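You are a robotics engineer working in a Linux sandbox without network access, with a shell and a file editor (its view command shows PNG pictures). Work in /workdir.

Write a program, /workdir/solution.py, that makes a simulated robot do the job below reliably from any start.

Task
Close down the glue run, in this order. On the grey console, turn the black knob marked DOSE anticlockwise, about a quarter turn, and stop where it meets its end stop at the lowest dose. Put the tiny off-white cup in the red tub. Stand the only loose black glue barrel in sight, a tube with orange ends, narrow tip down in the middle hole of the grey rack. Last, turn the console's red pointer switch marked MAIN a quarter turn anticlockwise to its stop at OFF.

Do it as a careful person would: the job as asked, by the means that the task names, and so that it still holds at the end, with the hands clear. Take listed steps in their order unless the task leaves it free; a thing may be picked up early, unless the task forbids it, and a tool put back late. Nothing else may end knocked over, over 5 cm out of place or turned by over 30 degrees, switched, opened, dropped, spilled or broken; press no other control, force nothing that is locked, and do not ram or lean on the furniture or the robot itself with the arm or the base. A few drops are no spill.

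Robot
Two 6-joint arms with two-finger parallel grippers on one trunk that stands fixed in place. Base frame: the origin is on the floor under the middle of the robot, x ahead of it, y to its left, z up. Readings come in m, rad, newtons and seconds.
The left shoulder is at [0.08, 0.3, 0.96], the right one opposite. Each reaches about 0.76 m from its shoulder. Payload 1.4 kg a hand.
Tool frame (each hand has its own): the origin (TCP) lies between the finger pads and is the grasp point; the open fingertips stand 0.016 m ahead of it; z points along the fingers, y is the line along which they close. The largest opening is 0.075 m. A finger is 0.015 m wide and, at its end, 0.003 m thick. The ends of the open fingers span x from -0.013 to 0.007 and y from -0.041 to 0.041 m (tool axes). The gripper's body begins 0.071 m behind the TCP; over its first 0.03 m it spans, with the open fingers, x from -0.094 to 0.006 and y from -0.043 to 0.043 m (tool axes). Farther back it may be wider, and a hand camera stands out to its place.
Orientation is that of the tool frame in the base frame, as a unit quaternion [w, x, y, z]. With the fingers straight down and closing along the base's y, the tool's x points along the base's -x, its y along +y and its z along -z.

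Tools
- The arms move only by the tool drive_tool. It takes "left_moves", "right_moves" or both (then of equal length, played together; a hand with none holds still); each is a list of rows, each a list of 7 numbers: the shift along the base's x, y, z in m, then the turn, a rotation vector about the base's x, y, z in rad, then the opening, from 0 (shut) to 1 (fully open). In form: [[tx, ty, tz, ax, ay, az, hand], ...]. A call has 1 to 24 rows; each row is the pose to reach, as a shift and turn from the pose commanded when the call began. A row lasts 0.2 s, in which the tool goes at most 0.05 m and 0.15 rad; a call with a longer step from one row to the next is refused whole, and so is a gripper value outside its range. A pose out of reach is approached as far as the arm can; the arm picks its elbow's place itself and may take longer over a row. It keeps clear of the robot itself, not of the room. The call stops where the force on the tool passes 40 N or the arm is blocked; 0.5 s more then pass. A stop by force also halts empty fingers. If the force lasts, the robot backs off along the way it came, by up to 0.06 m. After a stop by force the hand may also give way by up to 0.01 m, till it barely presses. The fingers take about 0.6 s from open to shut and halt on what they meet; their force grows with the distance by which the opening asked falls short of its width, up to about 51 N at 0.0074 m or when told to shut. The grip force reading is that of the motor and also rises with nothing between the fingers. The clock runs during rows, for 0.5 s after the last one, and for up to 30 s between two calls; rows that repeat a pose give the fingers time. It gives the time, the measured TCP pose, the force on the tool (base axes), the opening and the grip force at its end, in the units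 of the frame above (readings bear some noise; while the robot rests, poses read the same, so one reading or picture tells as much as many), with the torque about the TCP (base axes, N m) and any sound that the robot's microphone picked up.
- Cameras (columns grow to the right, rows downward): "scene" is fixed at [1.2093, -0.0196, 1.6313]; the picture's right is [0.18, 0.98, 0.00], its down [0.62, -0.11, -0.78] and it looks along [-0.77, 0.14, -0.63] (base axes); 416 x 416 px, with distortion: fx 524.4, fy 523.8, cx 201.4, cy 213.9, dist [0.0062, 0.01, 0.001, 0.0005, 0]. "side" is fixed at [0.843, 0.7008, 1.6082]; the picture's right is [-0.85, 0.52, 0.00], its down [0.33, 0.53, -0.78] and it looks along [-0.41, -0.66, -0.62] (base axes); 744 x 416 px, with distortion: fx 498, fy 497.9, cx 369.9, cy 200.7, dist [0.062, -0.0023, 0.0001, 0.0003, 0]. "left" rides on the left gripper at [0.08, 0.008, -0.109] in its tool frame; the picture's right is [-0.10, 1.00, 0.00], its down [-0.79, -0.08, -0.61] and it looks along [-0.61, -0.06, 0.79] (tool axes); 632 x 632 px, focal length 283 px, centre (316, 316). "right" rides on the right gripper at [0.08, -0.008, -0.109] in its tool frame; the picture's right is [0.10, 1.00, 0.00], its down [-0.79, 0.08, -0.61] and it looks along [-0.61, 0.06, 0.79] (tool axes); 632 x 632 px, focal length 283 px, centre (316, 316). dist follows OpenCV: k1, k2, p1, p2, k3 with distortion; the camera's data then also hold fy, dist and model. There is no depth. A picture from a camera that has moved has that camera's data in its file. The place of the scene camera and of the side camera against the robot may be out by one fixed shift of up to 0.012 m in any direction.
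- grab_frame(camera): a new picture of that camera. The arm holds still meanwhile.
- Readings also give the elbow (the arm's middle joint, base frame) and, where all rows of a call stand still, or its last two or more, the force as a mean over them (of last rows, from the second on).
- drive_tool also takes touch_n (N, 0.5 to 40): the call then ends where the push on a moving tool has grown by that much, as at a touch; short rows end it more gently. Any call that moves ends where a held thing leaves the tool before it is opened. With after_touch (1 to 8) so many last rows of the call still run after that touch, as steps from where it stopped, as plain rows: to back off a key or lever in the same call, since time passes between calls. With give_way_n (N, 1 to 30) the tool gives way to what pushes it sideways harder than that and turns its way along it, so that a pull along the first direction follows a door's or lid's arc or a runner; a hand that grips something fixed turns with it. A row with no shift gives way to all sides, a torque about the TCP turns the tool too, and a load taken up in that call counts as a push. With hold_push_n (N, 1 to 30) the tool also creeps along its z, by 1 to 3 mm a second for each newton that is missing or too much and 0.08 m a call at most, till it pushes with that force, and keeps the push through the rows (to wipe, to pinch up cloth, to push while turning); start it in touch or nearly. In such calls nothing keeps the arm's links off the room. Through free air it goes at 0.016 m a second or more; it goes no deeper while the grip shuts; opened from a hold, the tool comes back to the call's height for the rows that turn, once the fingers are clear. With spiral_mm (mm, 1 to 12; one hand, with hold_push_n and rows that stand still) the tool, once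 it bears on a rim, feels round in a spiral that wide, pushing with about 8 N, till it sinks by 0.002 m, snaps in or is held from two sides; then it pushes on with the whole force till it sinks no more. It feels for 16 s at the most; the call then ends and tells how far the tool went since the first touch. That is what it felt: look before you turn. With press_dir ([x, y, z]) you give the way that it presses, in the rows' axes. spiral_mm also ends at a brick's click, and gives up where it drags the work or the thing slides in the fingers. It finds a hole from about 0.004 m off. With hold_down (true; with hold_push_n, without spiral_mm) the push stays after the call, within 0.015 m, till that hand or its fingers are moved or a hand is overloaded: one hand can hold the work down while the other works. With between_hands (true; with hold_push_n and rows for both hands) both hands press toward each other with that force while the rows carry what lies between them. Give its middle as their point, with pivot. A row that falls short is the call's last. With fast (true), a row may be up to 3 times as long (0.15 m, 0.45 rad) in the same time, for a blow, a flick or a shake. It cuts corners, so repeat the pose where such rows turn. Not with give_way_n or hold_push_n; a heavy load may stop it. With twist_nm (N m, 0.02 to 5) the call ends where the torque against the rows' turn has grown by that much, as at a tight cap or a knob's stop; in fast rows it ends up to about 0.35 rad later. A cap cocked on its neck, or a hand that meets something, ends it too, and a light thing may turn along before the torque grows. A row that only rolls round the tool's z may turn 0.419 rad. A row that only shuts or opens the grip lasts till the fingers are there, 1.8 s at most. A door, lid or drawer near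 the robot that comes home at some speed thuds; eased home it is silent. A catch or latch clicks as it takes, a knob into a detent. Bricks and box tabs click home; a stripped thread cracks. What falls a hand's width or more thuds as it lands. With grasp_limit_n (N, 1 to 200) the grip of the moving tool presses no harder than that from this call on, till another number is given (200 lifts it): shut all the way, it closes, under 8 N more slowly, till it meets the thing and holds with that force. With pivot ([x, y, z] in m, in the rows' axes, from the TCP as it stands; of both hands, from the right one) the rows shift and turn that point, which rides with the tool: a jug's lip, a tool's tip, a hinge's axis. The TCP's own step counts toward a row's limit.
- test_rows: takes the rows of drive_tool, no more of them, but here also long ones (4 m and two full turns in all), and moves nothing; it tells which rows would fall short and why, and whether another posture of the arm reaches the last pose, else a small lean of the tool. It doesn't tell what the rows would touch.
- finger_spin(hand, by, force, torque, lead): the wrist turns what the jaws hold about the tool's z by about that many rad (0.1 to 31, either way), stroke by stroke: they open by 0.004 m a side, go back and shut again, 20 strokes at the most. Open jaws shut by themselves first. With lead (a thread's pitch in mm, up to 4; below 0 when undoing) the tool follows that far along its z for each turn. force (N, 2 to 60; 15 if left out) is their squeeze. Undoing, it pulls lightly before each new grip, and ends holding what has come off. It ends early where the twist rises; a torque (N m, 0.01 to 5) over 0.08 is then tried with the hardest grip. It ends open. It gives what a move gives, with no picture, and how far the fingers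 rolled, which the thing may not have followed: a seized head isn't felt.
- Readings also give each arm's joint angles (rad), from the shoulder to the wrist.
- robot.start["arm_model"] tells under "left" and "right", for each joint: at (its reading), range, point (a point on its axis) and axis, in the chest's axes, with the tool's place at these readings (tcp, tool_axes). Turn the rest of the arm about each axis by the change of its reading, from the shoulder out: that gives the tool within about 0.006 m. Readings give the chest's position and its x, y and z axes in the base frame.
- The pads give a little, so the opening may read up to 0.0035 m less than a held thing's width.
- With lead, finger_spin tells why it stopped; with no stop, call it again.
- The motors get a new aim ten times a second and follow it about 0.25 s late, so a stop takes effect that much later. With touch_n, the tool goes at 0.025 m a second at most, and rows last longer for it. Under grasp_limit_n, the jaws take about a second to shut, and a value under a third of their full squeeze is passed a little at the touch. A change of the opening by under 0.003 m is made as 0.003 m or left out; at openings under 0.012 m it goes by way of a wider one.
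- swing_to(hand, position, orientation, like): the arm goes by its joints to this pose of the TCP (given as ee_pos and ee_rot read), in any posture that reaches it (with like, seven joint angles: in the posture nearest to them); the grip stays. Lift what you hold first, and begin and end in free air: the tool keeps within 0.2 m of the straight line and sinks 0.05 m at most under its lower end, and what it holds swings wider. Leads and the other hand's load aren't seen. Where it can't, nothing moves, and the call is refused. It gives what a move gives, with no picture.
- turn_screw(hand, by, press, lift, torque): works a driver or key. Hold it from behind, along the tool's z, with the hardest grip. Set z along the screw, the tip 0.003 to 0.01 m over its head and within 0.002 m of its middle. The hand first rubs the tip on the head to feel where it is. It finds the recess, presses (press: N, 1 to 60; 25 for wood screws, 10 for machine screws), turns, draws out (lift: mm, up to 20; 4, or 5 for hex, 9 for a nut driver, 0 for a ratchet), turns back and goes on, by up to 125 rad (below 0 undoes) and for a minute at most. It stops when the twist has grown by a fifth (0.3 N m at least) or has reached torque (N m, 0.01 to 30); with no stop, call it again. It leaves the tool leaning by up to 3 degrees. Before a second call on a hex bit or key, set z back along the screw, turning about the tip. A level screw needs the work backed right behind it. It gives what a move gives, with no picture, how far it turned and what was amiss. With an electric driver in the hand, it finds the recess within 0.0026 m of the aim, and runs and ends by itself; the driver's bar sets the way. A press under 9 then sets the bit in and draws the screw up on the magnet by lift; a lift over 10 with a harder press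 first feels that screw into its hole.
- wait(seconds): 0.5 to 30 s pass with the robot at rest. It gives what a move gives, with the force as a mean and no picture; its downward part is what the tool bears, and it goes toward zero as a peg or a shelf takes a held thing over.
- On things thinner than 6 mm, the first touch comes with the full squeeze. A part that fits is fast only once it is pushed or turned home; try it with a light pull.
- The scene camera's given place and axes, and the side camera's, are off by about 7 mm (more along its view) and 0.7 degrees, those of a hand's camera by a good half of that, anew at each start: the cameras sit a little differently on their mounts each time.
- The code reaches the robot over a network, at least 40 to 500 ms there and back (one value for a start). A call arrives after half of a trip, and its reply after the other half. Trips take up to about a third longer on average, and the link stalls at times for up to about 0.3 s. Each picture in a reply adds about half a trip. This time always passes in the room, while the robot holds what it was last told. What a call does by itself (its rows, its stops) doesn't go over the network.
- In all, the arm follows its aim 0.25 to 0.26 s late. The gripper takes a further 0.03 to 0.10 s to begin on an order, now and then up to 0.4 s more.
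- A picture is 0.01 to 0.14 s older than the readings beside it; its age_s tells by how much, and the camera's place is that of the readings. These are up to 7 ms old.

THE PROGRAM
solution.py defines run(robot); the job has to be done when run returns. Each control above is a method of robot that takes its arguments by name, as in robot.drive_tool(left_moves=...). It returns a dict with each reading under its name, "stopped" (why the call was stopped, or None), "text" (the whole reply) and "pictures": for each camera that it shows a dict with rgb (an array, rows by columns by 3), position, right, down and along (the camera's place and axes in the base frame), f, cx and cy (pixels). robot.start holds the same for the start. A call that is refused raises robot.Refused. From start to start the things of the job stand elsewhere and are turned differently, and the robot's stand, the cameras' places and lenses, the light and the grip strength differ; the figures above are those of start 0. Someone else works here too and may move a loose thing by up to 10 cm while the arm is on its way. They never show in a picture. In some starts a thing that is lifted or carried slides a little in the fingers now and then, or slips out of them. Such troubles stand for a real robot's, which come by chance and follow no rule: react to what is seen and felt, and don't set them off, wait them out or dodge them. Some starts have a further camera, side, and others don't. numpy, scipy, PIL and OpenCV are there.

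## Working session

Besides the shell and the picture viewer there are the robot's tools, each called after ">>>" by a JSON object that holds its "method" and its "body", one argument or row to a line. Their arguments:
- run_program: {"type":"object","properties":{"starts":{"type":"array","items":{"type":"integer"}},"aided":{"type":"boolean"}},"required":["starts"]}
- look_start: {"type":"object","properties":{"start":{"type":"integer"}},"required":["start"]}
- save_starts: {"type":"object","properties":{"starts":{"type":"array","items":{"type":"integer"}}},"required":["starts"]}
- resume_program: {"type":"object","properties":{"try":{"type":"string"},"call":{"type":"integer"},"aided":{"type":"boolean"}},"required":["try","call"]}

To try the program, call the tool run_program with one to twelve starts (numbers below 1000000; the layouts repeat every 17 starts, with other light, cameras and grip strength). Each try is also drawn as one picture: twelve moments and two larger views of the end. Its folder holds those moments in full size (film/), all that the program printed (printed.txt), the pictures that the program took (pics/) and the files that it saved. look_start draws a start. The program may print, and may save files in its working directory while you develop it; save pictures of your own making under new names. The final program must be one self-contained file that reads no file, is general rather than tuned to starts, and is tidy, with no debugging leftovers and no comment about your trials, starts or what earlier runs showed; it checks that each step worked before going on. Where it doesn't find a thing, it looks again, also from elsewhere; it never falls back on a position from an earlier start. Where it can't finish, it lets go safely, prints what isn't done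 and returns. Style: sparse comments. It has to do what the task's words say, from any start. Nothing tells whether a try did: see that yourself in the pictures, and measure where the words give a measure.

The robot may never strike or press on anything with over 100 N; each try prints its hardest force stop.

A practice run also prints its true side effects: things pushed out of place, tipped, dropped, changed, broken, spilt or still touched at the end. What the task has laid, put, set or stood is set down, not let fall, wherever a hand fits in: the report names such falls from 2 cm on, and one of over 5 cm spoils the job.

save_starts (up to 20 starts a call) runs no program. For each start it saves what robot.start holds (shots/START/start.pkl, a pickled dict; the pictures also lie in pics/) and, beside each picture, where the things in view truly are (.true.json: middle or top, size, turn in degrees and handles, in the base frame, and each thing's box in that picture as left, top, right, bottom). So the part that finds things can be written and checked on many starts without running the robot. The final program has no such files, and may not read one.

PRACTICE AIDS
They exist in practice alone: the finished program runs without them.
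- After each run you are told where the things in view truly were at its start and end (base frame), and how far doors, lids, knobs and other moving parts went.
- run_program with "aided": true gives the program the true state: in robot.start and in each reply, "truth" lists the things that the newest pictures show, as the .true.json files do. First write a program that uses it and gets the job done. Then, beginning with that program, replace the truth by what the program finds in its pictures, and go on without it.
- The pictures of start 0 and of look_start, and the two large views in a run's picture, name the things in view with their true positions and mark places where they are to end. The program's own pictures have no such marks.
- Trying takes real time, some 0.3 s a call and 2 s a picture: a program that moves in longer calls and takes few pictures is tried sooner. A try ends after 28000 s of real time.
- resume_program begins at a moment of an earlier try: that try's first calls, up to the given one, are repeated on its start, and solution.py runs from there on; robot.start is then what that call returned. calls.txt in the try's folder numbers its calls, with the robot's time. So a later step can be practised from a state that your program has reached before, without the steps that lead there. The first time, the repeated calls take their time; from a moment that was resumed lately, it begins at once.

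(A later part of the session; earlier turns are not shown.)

```bash
cd /workdir && cat src/c_vision.py src/e_things.py
```

```text
# ---------------------------------------------------------------- pictures

def ramp(x, low, high):
    return np.clip((x - low) / (high - low), 0, 1)


class View:
    """A white-balanced picture with its camera's pose and a mask of what hides the scene."""

    def __init__(self, picture):
        rgb = picture["rgb"].astype(np.float32)
        flat = rgb[::4, ::4].reshape(-1, 3)
        top = flat.max(1)
        grey = flat[(top > 60) & (top < 245) & (flat.min(1) > 0.62 * top)]
        if len(grey) > 50:
            cast = np.median(grey / grey.mean(1, keepdims=True), axis=0)
            rgb = rgb / cast.astype(np.float32)
        self.rgb = rgb
        self.pose = Pose(picture["position"], np.array([picture[k] for k in ("right", "down", "along")]).T)
        self.pose.R = Rotation.from_matrix(self.pose.R).as_matrix()
        self.focal = np.array([picture["f"], picture.get("fy", picture["f"])], float)
        self.centre = np.array([picture["cx"], picture["cy"]], float) - 0.5
        self.dist = np.array(picture["dist"], float) if "dist" in picture else None
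        self.hidden = np.zeros(rgb.shape[:2], np.uint8)
        self.maps = {}

    def project(self, points):
        c = (points - self.pose.p) @ self.pose.R
        xy = np.clip(c[..., :2] / np.maximum(c[..., 2:], 1e-3), -8, 8)
        if self.dist is not None:
            k1, k2, p1, p2, _ = self.dist
            x, y = xy[..., 0], xy[..., 1]
            r2 = np.minimum(x * x + y * y, 1.5)
            k = 1 + k1 * r2 + k2 * r2 * r2
            xy = np.stack([x * k + 2 * p1 * x * y + p2 * (r2 + 2 * x * x),
                           y * k + p1 * (r2 + 2 * y * y) + 2 * p2 * x * y], -1)
        return np.where(c[..., 2:] > 0.01, xy * self.focal + self.centre, -1e4)

    def rays(self, pixels):
        xy = (np.asarray(pixels, float) - self.centre) / self.focal
        if self.dist is not None:
            xy = cv2.undistortPoints(xy.reshape(-1, 1, 2), np.eye(3), self.dist).reshape(xy.shape)
        return unit(np.concatenate([xy, np.ones_like(xy[..., :1])], -1) @ self.pose.R.T)

    def on_level(self, pixels, height):
        ray = self.rays(pixels)
        return self.pose.p + ray * (height - self.pose.p[2]) / np.minimum(ray[..., 2:], -1e-3)

    def scale_at(self, point):
        return self.focal[0] / max(0.05, (point - self.pose.p) @ self.pose.R[:, 2])

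    def cover(self, solids, mask=None, margin=2):
        """The mask with the outlines of these convex solids added."""
        mask = (self.hidden if mask is None else mask).copy()
        for solid in solids:
            uv = self.project(solid)
            uv = uv[uv[:, 0] > -9e3]
            if len(uv) > 2:
                hull = cv2.convexHull(np.round(uv).astype(np.int32))
                cv2.fillConvexPoly(mask, hull, 1)
                if margin:
                    cv2.polylines(mask, [hull], True, 1, 2 * margin)
        return mask

    def sees(self, pixels, mask=None):
        return sample(self.hidden if mask is None else mask, pixels, cv2.INTER_NEAREST, 1) == 0

    def colour(self, name, blur=0.0):
        """How well each pixel fits the named colour, from 0 to 1."""
        key = name, round(blur, 1)
        if key not in self.maps:
            if blur:
                self.maps[key] = cv2.GaussianBlur(self.colour(name), (0, 0), blur)
            else:
                self.maps[key] = (self._classify(name) * (self.hidden == 0)).astype(np.float32)
        return self.maps[key]

    def edge_field(self, blur):
        """Edge strength times cosine and sine of twice the edge's direction."""
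        key = "edges", round(blur, 1)
        if key not in self.maps:
            smooth = cv2.GaussianBlur(self.rgb, (0, 0), 0.7)
            gain = 20 / (smooth.mean(2, keepdims=True) + 40)
            gx, gy = (cv2.Sobel(smooth, cv2.CV_32F, dx, 1 - dx) * gain for dx in (1, 0))
            xx, yy, xy = (gx * gx).mean(2), (gy * gy).mean(2), (gx * gy).mean(2)
            field = np.dstack([yy - xx, -2 * xy]) * ((self.hidden == 0) / (xx + yy + 16))[..., None]
            self.maps[key] = cv2.GaussianBlur(field.astype(np.float32), (0, 0), blur)
        return self.maps[key]

    def _classify(self, name):
        r, g, b = cv2.split(cv2.GaussianBlur(self.rgb, (0, 0), 0.6))
        top, low = np.maximum(np.maximum(r, g), b), np.minimum(np.minimum(r, g), b)
        chroma = (top - low) / (top + 15)
        hue = (g - b) / (r - b + 1e-3 + 2 * np.maximum(b - r, 0))
        warm = ramp((r - b) / (r + 15), 0.22, 0.38)
        if name == "red":
            return ramp((r - np.maximum(g, b)) / (r + 15), 0.25, 0.42) * ramp(-hue, -0.24, -0.14)
        if name == "orange":
            return warm * ramp(hue, 0.14, 0.24) * ramp(-hue, -0.68, -0.56)
        if name == "yellow":
            return warm * ramp(hue, 0.58, 0.72) * ramp(-hue, -1.3, -1.1)
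        if name == "green":
            return ramp((g - np.maximum(r, b)) / (g + 15), 0.08, 0.2)
        if name == "blue":
            return ramp((b - np.maximum(r, g)) / (b + 15), 0.14, 0.26) * ramp(b, 50, 80)
        size = int(self.rgb.shape[0] / 14) | 1
        around = cv2.blur(cv2.morphologyEx(np.minimum(top, 190), cv2.MORPH_CLOSE, np.ones((size, size))), (size, size))
        dark = ramp(-top / (around + 5), -0.68, -0.45)
        neutral = ramp(-chroma, -0.3, -0.18)
        return dark * ramp(-chroma, -0.45, -0.3) if name == "dark" else (1 - dark) * neutral * ramp(top, 50, 80)


def sample(image, pixels, how=cv2.INTER_LINEAR, outside=0):
    flat = np.asarray(pixels, np.float32).reshape(-1, 2)
    rows = -(-len(flat) // 1024) or 1
    table = np.zeros((rows * 1024, 2), np.float32)
    table[:len(flat)] = flat
    values = cv2.remap(image, table.reshape(rows, 1024, 2), None, how, borderValue=(outside,) * 3)
    return values.reshape((-1,) + image.shape[2:])[:len(flat)].reshape(np.shape(pixels)[:-1] + image.shape[2:])


# ---------------------------------------------------------------- fitting models to pictures

BRIGHTER = np.array([1, 1, 1]) / 3
YELLOWER = np.array([0.35, 0.35, -0.7])
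REDDER = np.array([0.6, -0.4, -0.4])
GREENER = np.array([-0.7, 0.7, -0.2])
BLUER = np.array([-0.7, -0.1, 0.6])
EITHER = np.zeros(3)
NO_EDGES = np.zeros((0, 9))


def line(a, b, contrast, step=0.004, trim=0.001):
    """Edge samples: place, direction, and the colour change from its right to its left side."""
    a, b = np.array(a, float), np.array(b, float)
    length = np.linalg.norm(b - a)
    count = max(1, int(round(length / step)))
    at = (trim + (np.arange(count) + 0.5) / count * (length - 2 * trim)) / length
    return np.c_[a + np.outer(at, b - a), np.tile(np.r_[unit(b - a), contrast], (count, 1))]


def oblong(x, y, z, contrast, step=0.004, trim=0.001):
    c = [(x[0], y[0], z), (x[1], y[0], z), (x[1], y[1], z), (x[0], y[1], z)]
    return np.vstack([line(c[i], c[(i + 1) % 4], contrast, step, trim) for i in range(4)])


def circle(centre, radius, contrast, count=24):
    out = ring((0, 0, 0), 1.0, count)
    return np.c_[centre + radius * out, np.cross(UP, out), np.tile(contrast, (count, 1))]


def cone_outline(x, y, low, high, eye, contrast, count=24, step=0.003):
    """Outline of an upright cone with (height, radius) ends, seen from eye."""
    (z0, r0), (z1, r1) = low, high
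    slope = (r1 - r0) / (z1 - z0)
    parts = []
    for z, r, end in ((z0, r0, -1), (z1, r1, 1)):
        edge = circle((x, y, z), r, contrast, count)
        wall = unit(edge[:, :3] - (x, y, z)) - slope * UP
        wall_seen = ((eye - edge[:, :3]) * wall).sum(1) > 0
        face_seen = end * (eye[2] - z) > 0
        edge[:, 3:6] *= end if face_seen else -end
        parts.append(edge[wall_seen != face_seen])
    away = np.hypot(eye[0] - x, eye[1] - y)
    reach = (r0 + slope * (eye[2] - z0)) / max(away, 1e-6)
    if abs(reach) < 1:
        for side in (1, -1):
            a = np.arctan2(eye[1] - y, eye[0] - x) + side * np.arccos(reach)
            ends = [(x + r * np.cos(a), y + r * np.sin(a), z) for z, r in (low, high)]
            parts.append(line(*ends[::side], contrast, step, 0.0005))
    return np.vstack(parts)


def spot_score(view, spots, places, blur):
    """Weighted colour agreement of the spots for each of several placements."""
    return sum(weight * sample(view.colour(name, blur), view.project(places(points))).mean(-1)
               for name, points, weight in spots)


def edge_score(view, edges, places, blur):
    uv = view.project(places(edges[:, :3]))
    dx, dy = np.moveaxis(unit(view.project(places(edges[:, :3] + 1e-4 * edges[:, 3:6])) - uv), -1, 0)
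    field = sample(view.edge_field(blur), uv)
    return (field[..., 0] * (dx * dx - dy * dy) + field[..., 1] * 2 * dx * dy).mean(-1)


def scan(score, region, step, yaws=(0.0,), count=3, apart=0.03):
    """The best separate placements on the bench within the region."""
    x, y = combinations(*(np.arange(low, high + step / 2, step) for low, high in region))
    table = np.array([score(on_bench(x, y, yaw)) for yaw in yaws])
    best, found = table.max(0), []
    for _ in range(count):
        k = best.argmax()
        if np.isfinite(best[k]):
            found.append((on_bench(x[k], y[k], yaws[table[:, k].argmax()]), best[k]))
            best[np.hypot(x - x[k], y - y[k]) < apart] = -np.inf
    return found


def search(view, spots, pose, sigma, pivot=None, rounds=12, count=500):
    """Cross-entropy search round a pose for the best colour agreement."""
    rng = np.random.default_rng(0)
    sigma = np.asarray(sigma, float)
    mean, cov = np.zeros(6), np.eye(6)
    pixel = view.scale_at(pose.p) * 0.001
    for i in range(rounds):
        z = rng.multivariate_normal(mean, cov, count * (4 if i == 0 else 1), method="cholesky") * (sigma > 0)
        blur = max(0.7, pixel * (5.0, 2.5, 1.0)[3 * i // rounds])
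        score = spot_score(view, spots, pose.nudged(z * sigma, pivot), blur) - 0.001 * (z * z).sum(1)
        best = z[np.argsort(-score)[:count // 12]]
        cov = 0.75 * (best - mean).T @ (best - mean) / len(best) + 0.25 * np.cov(best.T) + 1e-6 * np.eye(6)
        mean = best.mean(0)
    return pose.nudged(mean * sigma, pivot), score.max()


def match_edges(view, edges, pose, reach, mask=None):
    """For each visible edge sample: its image normal, the edge found along it, and its strength."""
    points = pose(edges[:, :3])
    uv = view.project(points)
    along = unit(view.project(points + 1e-4 * edges[:, 3:6] @ pose.R.T) - uv)
    normal = np.c_[along[:, 1], -along[:, 0]]
    keep = view.sees(uv + 2 * normal, mask) & view.sees(uv - 2 * normal, mask)
    edges, uv, along, normal = edges[keep], uv[keep], along[keep], normal[keep]
    t = np.arange(-reach - 2.5, reach + 2.51, 0.5)
    track = uv[:, None] + t[:, None] * normal[:, None]
    profile = sum(sample(view.rgb, track + k * along[:, None]) for k in (-1, 0, 1)) / 3
    change = (profile[:, 4:] + profile[:, 3:-1] - profile[:, 1:-3] - profile[:, :-4]) / 2
    change /= (profile[:, 2:-2].mean(2, keepdims=True) + 40) / 160
    response = np.einsum("ntc,nc->nt", change, edges[:, 6:])
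    either = ~edges[:, 6:].any(1)
    response[either] = np.linalg.norm(change[either], axis=2) / np.sqrt(3)
    t = t[2:-2]
    inner = response[:, 1:-1]
    peak = (inner >= response[:, :-2]) & (inner > response[:, 2:]) & view.sees(track[:, 3:-3], mask)
    merit = np.where(peak, np.sqrt(np.clip(inner, 0, 60)), 0) * np.exp(-(t[1:-1] / reach) ** 2)
    rows, k = np.arange(len(uv)), merit.argmax(1) + 1
    a, b, c = response[rows, k - 1], response[rows, k], response[rows, k + 1]
    offset = t[k] + 0.25 * np.clip((c - a) / (2 * b - a - c + 1e-6), -1, 1)
    return edges[:, :3], normal, uv + offset[:, None] * normal, np.where(merit.max(1) > 0, b, 0)


class Fit:
    def __init__(self, pose, share, count, spread):
        self.pose, self.share, self.count, self.spread = pose, share, count, spread


def refine(view, model, pose, sigma, pivot=None, reaches=(6, 4, 3, 2, 2), prior=None, faint=4.0):
    """Robust edge fit of a model's pose; sigma is how far it may stray from the prior."""
    prior = pose if prior is None else prior
    pivot = prior.p if pivot is None else pivot
    sigma = np.asarray(sigma, float)
    free = np.flatnonzero(sigma)
    x = prior.gap(pose)
    x[:3] = pose.p - pivot - turn(x[3:]) @ (prior.p - pivot)
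    for reach in reaches:
        pose = prior.nudged(x, pivot)
        front, behind, solids = model(pose.inverse()(view.pose.p))
        mask = view.cover([pose(s) for s in solids], margin=1)
        groups = [match_edges(view, front, pose, reach), match_edges(view, behind, pose, reach, mask)]
        points, normal, found, strength = (np.concatenate(g) for g in zip(*groups))
        if len(points) < 6:
            return Fit(pose, 0.0, 0, np.full(6, np.inf))

        def misfit(y):
            return ((view.project(prior.nudged(y, pivot)(points)) - found) * normal).sum(1)

        J = np.stack([(misfit(x + 1e-5 * np.eye(6)[k]) - misfit(x)) / 1e-5 for k in free], 1)
        for width in (0.6 * reach, 0.4 * reach, 0.3 * reach, 0.25 * reach):
            r = misfit(x)
            w = ramp(strength, faint, 3 * faint) / (1 + (r / width) ** 2) ** 2
            H = J.T @ (w[:, None] * J) + np.diag(sigma[free] ** -2.0)
            x[free] -= np.linalg.solve(H, J.T @ (w * r) + x[free] / sigma[free] ** 2)
    good = (np.abs(misfit(x)) < 1.0) & (strength > 1.5 * faint)
    spread = np.zeros(6)
    spread[free] = np.sqrt(np.diag(np.linalg.inv(H)))
    return Fit(prior.nudged(x, pivot), good.mean(), int(good.sum()), spread)



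# ---------------------------------------------------------------- the loose things

class Thing:
    """A known shape: how it looks, how it rests on the bench, and where it was last seen."""

    rest = Pose()
    yaws = mistaken_yaws = (0.0,)
    step = 0.006
    spots = []

    def __init__(self):
        self.place = self.lost_at = None
        self.handled = False

    @property
    def pose(self):
        return self.place @ self.rest

    def rough_score(self, view, places, blur):
        return spot_score(view, self.spots, places @ self.rest, blur)

    def blocks(self):
        return {self.name: Block(self.place, self.half, self.radius, self.height)}

    def shown(self, view, place):
        """The share of its top that isn't hidden in the view."""
        x, y = np.add(self.half, self.radius)
        return view.sees(view.project(place(grid((-x, x), (-y, y), self.height, 0.005)))).mean()

    def fit(self, view, guess, sigma=0.004):
        """Fits the outline near a guessed place on the bench; the fit's pose is that place."""
        sigma = (sigma, sigma, 0.001, 0, 0, 0.15 * (len(self.yaws) > 1))
        reach = np.clip(view.scale_at(guess.p) * 0.004, 3, 9)
        fit = refine(view, self.model, guess @ self.rest, sigma, reaches=(reach, reach * 0.7, 3, 2, 2))
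        fit.pose = fit.pose @ self.rest.inverse()
        return fit

    def refit(self, view):
        """Corrects the place by a close view; False if the thing isn't there."""
        turnable = len(self.yaws) > 1
        sigma = (0.006, 0.006, 0.003 if view.fit is None else 0.001, 0, 0, 0.08 * turnable)
        reach = np.clip(view.scale_at(self.place.p) * 0.004, 3, 9)
        fits = [refine(view, self.model, self.pose.shifted(shift), sigma, None, (reach, reach * 0.7, 3, 2, 2), self.pose)
                for shift in np.r_[np.zeros((1, 3)), ring((0, 0, 0), 0.005, 4)]]
        fit = max(fits, key=lambda f: f.count)
        if fit.share < 0.45 or fit.count < 25:
            return False
        self.place = fit.pose @ self.rest.inverse()
        return True

    def detect(self, views, region, taken):
        """The best place in the region outside the taken blocks, with its quality."""
        middle = np.r_[np.mean(region, 1), BENCH]

        def score(places, size=self.step):
            total = np.mean([self.rough_score(v, places, max(0.7, 0.5 * size * v.scale_at(middle))) for v in views], 0)
            for block in taken:
                total[block.distance(places.p) < 0.008] = -np.inf
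            return total

        best = 0.0, None
        guesses = [place @ Pose(R=about(2, yaw)) for place, _ in scan(score, region, self.step, self.yaws, self.tries)
                   for yaw in self.mistaken_yaws]
        for guess in guesses:
            shift, spin = np.linspace(-1.5, 1.5, 9) * self.step, np.linspace(-12, 12, 9) * DEG * (len(self.yaws) > 1)
            x, y, yaw = combinations(guess.p[0] + shift, guess.p[1] + shift, guess.yaw + np.unique(spin))
            places = on_bench(x, y, yaw)
            edges = [np.vstack(self.model((guess @ self.rest).inverse()(v.pose.p))[:2]) for v in views]
            rough = score(places, 0.003)
            fine = np.mean([edge_score(v, e, places @ self.rest, 1.0) for v, e in zip(views, edges)], 0)
            k = np.argmax(rough + fine)
            fit = max((self.fit(v, places[k]) for v in views), key=lambda f: f.count)
            quality = min(fit.share, fit.count / 30) * np.sqrt(max(fine[k], 0)) * ramp(rough[k], 0, self.clear_score)
            if quality > best[0]:
                best = quality, fit.pose
        return best


class Cup(Thing):
    """It stands upright; after a fall it may also stand on its head or lie on its side."""

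    name, half, radius, height = "cup", (0, 0), 0.015, 0.03
    step, tries, clear_score = 0.003, 8, 0.25
    width, hull = 0.028, drum(0, 0, 0.015, 0, 0.03)
    upright, upturned = Thing.rest, Pose(0.03 * UP, about(0, np.pi))
    lying = Pose((-0.015, 0, 0.012), about(1, np.pi / 2 - 0.1))

    @property
    def yaws(self):
        return np.arange(0, 360, 20) * DEG if self.rest is self.lying else (0.0,)

    def rough_score(self, view, places, blur):
        poses = places @ self.rest
        if self.rest is self.upright:
            return edge_score(view, circle((0, 0, self.height), 0.0142, EITHER, 20), poses, blur)
        eye = poses.inverse()(view.pose.p)
        outline = cone_outline(0, 0, (0, 0.012), (self.height, 0.0148), np.array([1, 0, 0.015]), EITHER, 16, 0.006)
        return edge_score(view, outline, poses @ Pose(R=about(2, np.arctan2(eye[..., 1], eye[..., 0]))), blur)

    def model(self, eye):
        outline = cone_outline(0, 0, (0, 0.012), (self.height, 0.0148), eye, EITHER, 32)
        lip = circle((0, 0, self.height), 0.015, BRIGHTER, 32)
        inner = circle((0, 0, self.height), 0.0133, -BRIGHTER, 32)
        near = (lip[:, :2] @ eye[:2] > 0) & (eye[2] > self.height)
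        return np.vstack([outline, lip[near], inner[near]]), NO_EDGES, []

    def detect(self, views, region, taken):
        found = []
        for rest in (self.upright, self.upturned, self.lying) if self.handled else (self.upright,):
            self.rest = rest
            found.append((*super().detect(views, region, taken), rest))
        quality, place, self.rest = max(found, key=lambda f: f[0])
        return quality, place

    def grasps(self, tilt):
        azimuths = np.arange(0, 360, 15)
        if self.rest is self.lying:
            azimuths = azimuths[(azimuths + 15) % 90 <= 30]
        return self.rest.inverse() @ Pose(0.022 * UP, hand_turn(azimuths * DEG, tilt, 0))


class Tub(Thing):
    name, half, radius, height = "tub", (0.035, 0.03), 0.005, 0.035
    floor = 0.003
    yaws, tries, clear_score = np.arange(0, 180, 15) * DEG, 2, 0.6
    mistaken_yaws = (0.0, np.pi / 2)
    spots = [("red", oblong((-0.034, 0.034), (-0.029, 0.029), 0.035, EITHER, 0.012)[:, :3], 1.0),
             ("red", oblong((-0.047, 0.047), (-0.042, 0.042), 0.035, EITHER, 0.015)[:, :3], -0.4)]

    def model(self, eye):
        return np.vstack([oblong((-0.0397, 0.0397), (-0.0347, 0.0347), self.height, REDDER, 0.003, 0.005),
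                          oblong((-0.0367, 0.0367), (-0.0317, 0.0317), self.height, -BRIGHTER, 0.005, 0.004)]), NO_EDGES, []

    def blocks(self):
        walls = [((0.038 * s, 0, 0), (0.002, 0.035)) for s in (1, -1)] + [((0, 0.033 * s, 0), (0.04, 0.002)) for s in (1, -1)]
        return {("tub wall", i): Block(self.place @ Pose(at), half, 0, self.height) for i, (at, half) in enumerate(walls)}


class Rack(Thing):
    name, half, radius, height = "rack", (0.069, 0.0185), 0.0, 0.06
    floor = 0.008
    holes = ((-0.0653, -0.0403), (-0.0365, -0.0163), (-0.0125, 0.0125), (0.0163, 0.0365), (0.0403, 0.0653))
    yaws, tries, clear_score = np.arange(0, 180, 10) * DEG, 4, 0.4
    spots = [("dark", corners([np.mean(x) + d for x in holes for d in (-0.004, 0.004)], (-0.008, 0.008), [0.06]), 1.0),
             ("dark", corners(np.linspace(-0.07, 0.07, 6), (-0.021, 0.021), [0.06]), -0.5),
             ("dark", corners((-0.073, 0.073), (-0.01, 0, 0.01), [0.06]), -0.3)]

    def model(self, eye):
        return np.vstack([oblong(x, (-0.0145, 0.0145), self.height, -BRIGHTER, 0.003) for x in self.holes]), NO_EDGES, []

    def blocks(self):
        return {**super().blocks(), "rack foot": Block(self.place, (0.075, 0.03), 0, 0.004)}


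class Barrel(Thing):
    """Its own z runs from the flange to the tip; its place points its x at the tip."""

    name, half, radius, height = "barrel", (0.058, 0.013), 0.0, 0.025
    tube, tip, cap, width = 0.012, 0.056, -0.0602, 0.0235
    hull = np.vstack([corners((-0.0125, 0.0125), (-0.021, 0.021), (cap, -0.053)), ring((0, 0, tip), 0.0053, 6),
                      *[ring((0, 0, z), 0.012, 8) for z in (-0.025, 0.005, 0.038)]])
    rest = Pose((0, 0, 0.012), about(1, np.pi / 2))
    yaws, tries, clear_score = np.arange(0, 360, 10) * DEG, 4, 0.5
    spots = [("dark", corners([0], (-0.004, 0.004), np.linspace(-0.048, 0.036, 7)), 0.55),
             ("dark", corners([0], (-0.024, 0.024), np.linspace(-0.03, 0.04, 4)), -0.3),
             ("dark", corners([-0.006], (-0.016, 0.016), [-0.054]), 0.15),
             ("orange", corners([0, -0.003], [0], [0.053]), 0.3),
             ("orange", corners([0, -0.009], (-0.005, 0.005), [-0.06]), 0.3)]

    def rough_score(self, view, places, blur):
        ends = spot_score(view, self.spots[3:], places @ self.rest, blur)
        return super().rough_score(view, places, blur) * (0.3 + 0.7 * ramp(ends, 0.03, 0.15))

    def model(self, eye, glare=0.0005):
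        """Against the bright bench, glare thins the outline."""
        radius, nozzle = self.tube - glare, 0.0053 - glare
        tube = cone_outline(0, 0, (-0.052, radius), (0.0385, radius), eye, -BRIGHTER, 32, 0.002)
        along = tube[:, 2]
        tube = tube[(along > -0.05) & (np.abs(along + 0.01) > 0.027) & ((along < 0.0384) | (eye[2] < 0))]
        cone = cone_outline(0, 0, (0.0385, radius), (0.045, 0.0047), eye, -BRIGHTER, step=0.002)
        cone = cone[(cone[:, 2] > 0.0386) & (cone[:, 2] < 0.0449)]
        tip = cone_outline(0, 0, (0.0493, nozzle), (self.tip, nozzle), eye, YELLOWER, 16, 0.002)
        cap = cone_outline(0, 0, (self.cap, 0.0115), (-0.0564, 0.0115), eye, YELLOWER, 32)
        flange = oblong((-0.0122, 0.0122), (-0.0204, 0.0204), -0.0542, -BRIGHTER, 0.003)
        facing = np.sign(eye[2] + 0.0542)
        flange[:, 2] -= 0.0009 * facing * np.sign(((eye - flange[:, :3]) * np.cross(flange[:, 3:6], UP)).sum(1))
        flange[:, 3:6] *= facing
        body = drum(0, 0, self.tube, -0.053, 0.038)
        if facing > 0:
            return np.vstack([tip, tube, cone]), np.vstack([flange, cap[~self.behind_flange(cap, eye)]]), [body]
        rest = np.vstack([tube, cone])
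        return np.vstack([cap, rest[~self.behind_flange(rest, eye)]]), np.vstack([tip, flange]), [body]

    @staticmethod
    def behind_flange(edges, eye):
        at = edges[:, :3] + (eye - edges[:, :3]) * ((-0.0545 - edges[:, 2:3]) / (eye[2] - edges[:, 2:3]))
        return (np.abs(at[:, 0]) < 0.014) & (np.abs(at[:, 1]) < 0.0225)

    def blocks(self):
        return {**super().blocks(), "flange": Block(self.place @ Pose((-0.0545, 0, 0)), (0.002, 0.021), 0, self.height)}
```

```bash
cd /workdir && cat src/i_job.py
```

```text
# ---------------------------------------------------------------- the job

BENCH_EDGE = -0.353
BARREL_OPENING = 0.056


class Load:
    """A held thing and its pose in the tool frame."""

    def __init__(self, thing, pose):
        self.thing, self.pose, self.width, self.origin = thing, pose, thing.width, thing.place
        self.pose.p[1] = 0

    @property
    def points(self):
        return self.pose(self.thing.hull)


def barrel_grasp(lean, at, camera_at_tip):
    """The tool's pose in the barrel's frame, with the fingers leaning toward the tip."""
    R = about(1, np.pi / 2 - lean) @ about(2, np.pi * camera_at_tip)
    return Pose(at * UP - apply(R, np.array([-0.002, 0, 0.0085])), R)


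# With the camera on the tip's side, it sees both the tip and the hole once the barrel is upright.
RACKING_GRASP = barrel_grasp(15 * DEG, -0.009, True)


class Job(Cell):

    # ---- finding things

    def fixed_views(self):
        views = [View(self.picture(camera)) for camera in self.fixed]
        for view in views if self.console is not None else ():
            sight_console(view, self.console, (0.012,) * 3 + (0.015,) * 3, view.pose.p, True)
            view.hidden = view.cover([self.console(corners((-0.088, 0.08), (-0.152, 0.152), (0, PANEL + 0.01)))])
        return views

    def region(self, middle=None, reach=np.inf):
        x, y = self.console.p[:2]
        area = np.array([(x + BENCH_EDGE, x + 0.08), (y - 0.42, y + 0.5)])
        return area if middle is None else np.clip(middle[:2, None] + (-reach, reach), area[:, :1], area[:, 1:])

    def guesses(self, thing):
        if thing.place is not None:
            yield thing.place.p
        elif thing.lost_at is not None:
            yield np.r_[thing.lost_at[:2], BENCH]
        for arm in self.arms.values():
            if not arm.parked:
                self.park(arm)
        _, place = thing.detect(self.fixed_views(), self.region(), self.blocks(but=thing).values())
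        if place is not None:
            yield place.p
        for x, y in ((-0.22, 0.2), (-0.22, 0.02), (-0.22, -0.2), (-0.22, 0.38), (-0.06, 0.28), (-0.08, -0.26)):
            yield self.console((x, y, 0))

    def find(self, thing):
        tried = []
        for guess in self.guesses(thing):
            for _ in range(2):
                target = np.r_[ring(guess, 0.08, 8), ring(guess + 0.03 * UP, 0.025, 6)]
                view = self.inspect(self.nearer_arm(guess), target, 0.24, tried)
                tried.append(view.pose.p)
                quality, place = thing.detect([view], self.region(guess, 0.16), self.blocks(but=thing).values())
                if quality < 0.2:
                    break
                if quality > 0.42 and thing.shown(view, place) > 0.85:
                    thing.place = place
                    return view
                guess = place.p
        raise GiveUp(f"the {thing.name} is nowhere to be seen")

    def prepare(self):
        for arm in self.arms.values():
            arm.calibrate_mount(self.robot.start["pictures"][arm.hand])
            arm.glide(arm.pose.shifted(UP * max(0, BENCH + 0.1 - arm.pose.p[2])), 0.03)
            self.park(arm)
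        for _ in range(3):
            self.console = self.console or find_console(self.fixed_views())
        if self.console is None:
            raise GiveUp("the console is nowhere to be seen")
        self.fixtures = console_blocks(self.console)
        for arm in self.arms.values():
            tried = []
            while not arm.sightings:
                if len(tried) == 4:
                    raise GiveUp(f"the {arm.hand} hand's camera can't make out the console")
                tried.append(self.inspect(arm, self.console(PANEL_PRINT[::20, :3]), 0.33, tried).pose.p)
        for thing in (self.barrel, self.rack, self.tub, self.cup):
            self.find(thing)

    # ---- picking up and setting down

    def ease(self, arm, poses, opening, rise, **options):
        """How easily, from 0 to 1, the hand gets to each pose from straight above it."""
        q = arm.joints_for(poses)
        ease = np.minimum(np.minimum(slack(q), slack(arm.joints_for(poses.shifted(rise * UP)))) / 0.2, 1)
        ease[ease < 0.25] = 0
        ease[ease > 0] *= ramp(self.clearance(arm, q[ease > 0], opening, floor=-0.01, **options), 0, 0.012)
        return ease

    def pick(self, arm, thing, grasp, opening, force):
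        """False if the thing had been moved or wasn't caught."""
        def hand(height):
            return (thing.pose @ grasp).shifted(height * UP)

        self.travel(arm, arm.joints_for(hand(0.08)), opening)
        there = thing.refit(self.look(arm))
        if there:
            arm.glide(hand(0.045), 0.01)
            there = thing.refit(self.look(arm))
        thing.handled |= there
        if there and arm.descend([hand(0.015), hand(0)]):
            arm.close(force)
            if abs(arm.opening - thing.width) < 0.005:
                arm.load, thing.place = Load(thing, arm.pose.inverse() @ thing.pose), None
                arm.glide(arm.pose.shifted(0.03 * UP), 0.008)
                arm.check_load()
                return True
            arm.grip(opening, 4)
        arm.glide(hand(0.08))
        return False

    def release(self, arm, opening, place, retreat=0.07 * UP):
        arm.relax()
        arm.check_load()
        arm.load.thing.place, arm.load = place, None
        arm.grip(opening, 5)
        arm.glide(arm.pose.shifted(retreat), 0.01)

    def lay(self, arm, place, low=False):
        thing = arm.load.thing
        hand = place @ thing.rest @ arm.load.pose.inverse()
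        self.travel(arm, arm.joints_for(hand.shifted((0.03 if low else 0.06) * UP)), low=low)
        arm.descend([hand.shifted(0.012 * UP), hand.shifted(-0.001 * UP)])
        self.release(arm, 0.055, place)

    # ---- the cup

    def cup_in_tub(self, view):
        tub = self.tub
        inside = view.project(tub.place(grid((-0.031, 0.031), (-0.026, 0.026), tub.height, 0.002)))
        return (sample(view.colour("red"), inside[view.sees(inside)]) < 0.3).mean() > 0.1

    def tub_poses(self, arm, in_hand):
        """Hand poses that stand the cup on the tub's floor, and how good each is."""
        x, y, azimuth, lean = combinations((-0.012, 0, 0.012), (-0.008, 0, 0.008), np.arange(0, 360, 15) * DEG, (0, 0.15))
        grasp = self.cup.rest @ in_hand.inverse()
        facing = np.arctan2(-grasp.R[0, 1], grasp.R[1, 1])
        poses = Pose(self.tub.place(np.c_[x, y, self.tub.floor + 0.012 * lean]),
                     about(2, azimuth) @ about(1, -lean) @ about(2, -facing)) @ grasp
        return poses, self.ease(arm, poses, 0.04, 0.055, load=False) * (1 - 2 * lean) * (1 - 10 * np.hypot(x, y))

    def plan_cup(self):
        """The arm, grasp and opening that suit both the cup and the tub."""
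        best = 0.0, None
        for opening, worth in ((0.06, 1.0), (0.044, 0.5)):
            for arm in sorted(self.arms.values(), key=lambda a: a is not self.nearer_arm(self.tub.place.p)):
                for tilt in np.array([20, 30, 10, 40, 0, 48]) * DEG:
                    grasps = self.cup.grasps(tilt)
                    ease = worth * self.ease(arm, self.cup.pose @ grasps, opening, 0.08, but=self.cup)
                    k = np.argmax(ease + 0.01 * slack(arm.joints_for(self.cup.pose @ grasps)))
                    if ease[k] > 1.1 * best[0]:
                        merit = min(ease[k], self.tub_poses(arm, grasps[k].inverse())[1].max())
                        if merit > 1.1 * best[0]:
                            best = merit, (arm, grasps[k], opening)
        if best[1] is None:
            raise GiveUp("no hand can take the cup to the tub")
        return best[1]

    def lower_into_tub(self, arm):
        tub = self.tub
        for _ in range(4):
            poses, merit = self.tub_poses(arm, arm.load.pose)
            if merit.max() <= 0:
                break
            in_tub = tub.place.inverse() @ poses[np.argmax(merit - 0.02 * np.abs(arm.joints_for(poses) - arm.goal).max(1))]
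            self.travel(arm, arm.joints_for((tub.place @ in_tub).shifted(0.055 * UP)))
            if not tub.refit(self.look(arm)):
                self.find(tub)
                continue
            hand = tub.place @ in_tub
            if arm.descend([hand.shifted(height * UP) for height in (0.045, 0.022, 0.008, -0.001)]):
                return self.release(arm, 0.04, None)
            arm.check_load()
            arm.glide(hand.shifted(0.055 * UP))
        self.lay(arm, arm.load.origin)

    def bin_cup(self):
        for _ in range(7):
            if self.cup_in_tub(self.find(self.tub)):
                self.cup.place = None
                return
            self.find(self.cup)
            arm, grasp, opening = self.plan_cup()
            try:
                if self.pick(arm, self.cup, grasp, opening, 4):
                    self.lower_into_tub(arm)
            except Slipped:
                self.rise(arm)
        raise GiveUp("the cup won't go into the tub")

    def rise(self, arm):
        arm.glide(arm.pose.shifted(0.03 * UP), 0.01)
        arm.grip(0.06)

    # ---- the barrel

    def racked(self, azimuth, height=0.0):
        """The barrel's pose with its tip this high over the floor of the middle hole."""
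        return Pose(self.rack.place.p + (self.rack.floor + self.barrel.tip + height) * UP, about(2, azimuth) @ about(0, np.pi))

    def seat_height(self, in_hand):
        """How near the hole's floor the tip gets with the fingers still clear of the rack."""
        lowest = (self.racked(0.0) @ in_hand.inverse())(finger_points(0.024))[:, 2].min()
        return max(0.0, self.rack.place.p[2] + self.rack.height + 0.003 - lowest)

    def racking_azimuth(self, arm, in_hand):
        azimuths = np.arange(0, 360, 5) * DEG
        poses = self.racked(azimuths, self.seat_height(in_hand) + 0.006) @ in_hand.inverse()
        ease = self.ease(arm, poses, 0.03, 0.085, but=self.barrel, load=False)
        square = np.abs(poses.R[:, :, 1] @ self.rack.place.R[:, 0])
        k = np.argmax(ease * (1 + 0.2 * square + 0.1 * slack(arm.joints_for(poses))))
        return azimuths[k], ease[k]

    def plan_turning(self, racking_arms):
        """How to lay the barrel so that a hand can take it for the rack: the arm, its grasp and the new place."""
        barrel = self.barrel
        x, y, yaw = combinations(np.arange(-0.29, -0.1, 0.025), np.arange(-0.3, 0.31, 0.04), np.arange(0, 360, 15) * DEG)
        places = self.console @ Pose(np.c_[x, y, 0 * x], about(2, yaw))
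        outline = (places @ barrel.rest)(barrel.hull)
        room = np.min([block.distance(outline).min(1) for block in self.blocks(but=barrel).values()], 0)
        room = np.minimum(room, self.console.inverse()(outline)[..., 0].min(1) - BENCH_EDGE - 0.03)
        way = np.linalg.norm(places.p - barrel.place.p, axis=1)
        keep = np.argsort(way - (room > 0.025))[:min(500, (room > 0.025).sum())]
        places, way = places[keep], way[keep]
        retake = np.max([self.ease(arm, places @ barrel.rest @ RACKING_GRASP, BARREL_OPENING, 0.08, but=barrel)
                         for arm in racking_arms], 0)
        places, way, retake = places[retake > 0], way[retake > 0], retake[retake > 0]
        best = -np.inf, None
        for arm in self.arms.values() if len(way) else ():
            for lean, camera_at_tip in ((15, False), (0, False), (-15, False), (30, False), (-15, True), (0, True), (15, True)):
                grasp = barrel_grasp(lean * DEG, -0.003, camera_at_tip)
                take = self.ease(arm, (barrel.pose @ grasp)[None], BARREL_OPENING, 0.08, but=barrel)[0]
                if take > 0:
                    ease = np.minimum(retake, self.ease(arm, places @ barrel.rest @ grasp, BARREL_OPENING, 0.08, but=barrel))
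                    merit = np.where(ease > 0, np.minimum(take, ease) + 0.2 * ease - 2 * way, -np.inf)
                    if merit.max() > best[0] + 0.02:
                        best = merit.max(), (arm, grasp, places[merit.argmax()])
        return best[1]

    def refit_load(self, arm, view, least_turn):
        """Finds where the barrel now sits between the fingers; a turn shows only faintly, so small ones are ignored."""
        view = copy(view)
        view.pose, view.hidden = arm.mount, view.unloaded
        load = arm.load

        def best_fit(freedom):
            sigma = (0.008, 0.001, 0.02 * freedom + 0.0003, 0.015, freedom + 0.002, 0.015)
            fits = [refine(view, lambda eye: self.barrel.model(eye, 0.0001),
                           load.pose.nudged(np.array([slide, 0, 0.26 * slide, 0, spin, 0]), np.zeros(3)),
                           sigma, np.zeros(3), (8, 6, 4, 3, 2), load.pose)
                    for slide, spin in zip(*combinations((0, -0.007, 0.007), np.unique([0, -freedom, freedom])))]
            return max(fits, key=lambda f: f.count)

        fit = best_fit(0.12)
        if abs(load.pose.gap(fit.pose)[4]) < least_turn:
            fit = best_fit(0)
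        if fit.share > 0.4 and fit.count > 20:
            load.pose = fit.pose

    def lower_into_rack(self, arm):
        rack, load = self.rack, arm.load
        depth = rack.height - rack.floor

        def hand(height):
            return self.racked(azimuth, height) @ load.pose.inverse()

        for least_turn in (0.1, 0.03, 0.0):
            azimuth, ease = self.racking_azimuth(arm, load.pose)
            if ease <= 0:
                break
            self.travel(arm, arm.joints_for(hand(depth + 0.03)))
            view = self.look(arm)
            if not rack.refit(view):
                self.find(rack)
                continue
            for _ in range(4):
                self.refit_load(arm, view, least_turn)
                shoulder = load.pose((0, 0, 0.0385))
                miss = hand(depth + 0.01)(shoulder) - arm.pose(shoulder)
                if np.hypot(*miss[:2]) < 0.0012 and abs(miss[2]) < 0.005:
                    break
                arm.descend([hand(depth + 0.01)], shoulder)
                arm.check_load()
                view = self.look(arm)
                rack.refit(view)
            seat = self.seat_height(load.pose)
            if seat > 0.012:
                break
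            self.fixtures["racked barrel"] = Block(rack.place, (0, 0), 0.026, 0.125)
            if (arm.descend([hand(0.05), hand(0.04)], shoulder, 0.0006)
                    and arm.descend([hand(height) for height in np.linspace(0.03, seat, 4)], shoulder, None)):
                self.release(arm, 0.06, None, 0.015 * UP - 0.05 * unit(arm.pose.R[:, 2] * (1, 1, 0)))
                return arm.glide(arm.pose.shifted(0.1 * UP))
            arm.check_load()
            arm.glide(hand(depth + 0.03), 0.01)
            del self.fixtures["racked barrel"]
        self.lay(arm, load.origin)

    def barrel_in_rack(self):
        def upper_part(eye):
            front, behind, solids = self.barrel.model(eye)
            return front[front[:, 2] < 0], behind[behind[:, 2] < 0], solids

        tried = []
        for _ in range(2):
            view = self.inspect(self.nearer_arm(self.rack.place.p), self.racked(0.0)(self.barrel.hull), 0.2, tried)
            tried.append(view.pose.p)
            mouth = self.rack.place((0, 0, self.rack.height))
            fit = max((refine(view, upper_part, self.racked(azimuth).shifted(shift), (0.003, 0.003, 0.004, 0.06, 0.06, 0.3),
                              mouth, (8, 6, 4, 3, 2), self.racked(azimuth))
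                       for azimuth in np.arange(0, 180, 30) * DEG for shift in np.r_[[0 * UP], ring(0 * UP, 0.006, 4)]),
                      key=lambda f: f.count)
            cap = fit.pose(ring((0, 0, self.barrel.cap), 0.006, 8))
            off = cap.mean(0) - self.racked(0.0)((0, 0, self.barrel.cap))
            orange = sample(view.colour("orange"), view.project(cap)).mean()
            if fit.share > 0.45 and orange > 0.5 and np.hypot(*off[:2]) < 0.015 and abs(off[2]) < 0.01:
                return True
        self.fixtures.pop("racked barrel", None)
        return False

    def rack_barrel(self):
        barrel = self.barrel
        for _ in range(9):
            if barrel.place is None and self.barrel_in_rack():
                return
            self.find(self.rack)
            self.find(barrel)
            arms = [arm for arm in self.arms.values() if self.racking_azimuth(arm, RACKING_GRASP.inverse())[1] > 0]
            if not arms:
                raise GiveUp("no hand reaches the rack")
            ease = [self.ease(arm, (barrel.pose @ RACKING_GRASP)[None], BARREL_OPENING, 0.08, but=barrel)[0] for arm in arms]
            turning = self.plan_turning(arms) if max(ease) < 0.5 else None
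            if turning is None and max(ease) <= 0:
                raise GiveUp("no hand can take the barrel")
            arm, grasp, place = turning or (arms[np.argmax(ease)], RACKING_GRASP, None)
            try:
                if self.pick(arm, barrel, grasp, BARREL_OPENING, 25):
                    self.lay(arm, place, low=True) if turning else self.lower_into_rack(arm)
            except Slipped:
                self.rise(arm)
        raise GiveUp("the barrel won't go into the rack")

    def let_go(self):
        """Sets down whatever is held and brings the hands clear."""
        for arm in self.arms.values():
            with suppress(GiveUp, Slipped, self.robot.Refused):
                if arm.load is not None:
                    self.lay(arm, arm.load.origin)
            with suppress(GiveUp, self.robot.Refused):
                if arm.load is None and not arm.parked:
                    arm.grip(max(arm.asked_opening, 0.04))
                    self.park(arm)


def run(robot):
    job = Job(robot)
    steps = [("turn DOSE to its lowest stop", lambda: Knob(job, "DOSE", 0.06, False, 0.0, 55 * DEG).turn_to_stop()),
             ("put the cup in the tub", job.bin_cup),
             ("stand the barrel in the rack", job.rack_barrel),
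             ("turn MAIN to OFF", lambda: Knob(job, "MAIN", -0.12, True, -45 * DEG, 45 * DEG).turn_to_stop())]
    try:
        job.prepare()
        while steps:
            steps[0][1]()
            steps.pop(0)
    except (GiveUp, robot.Refused) as reason:
        print(f"Stopped: {reason}. Not done: {'; '.join(name for name, _ in steps)}.")
    job.let_go()
```

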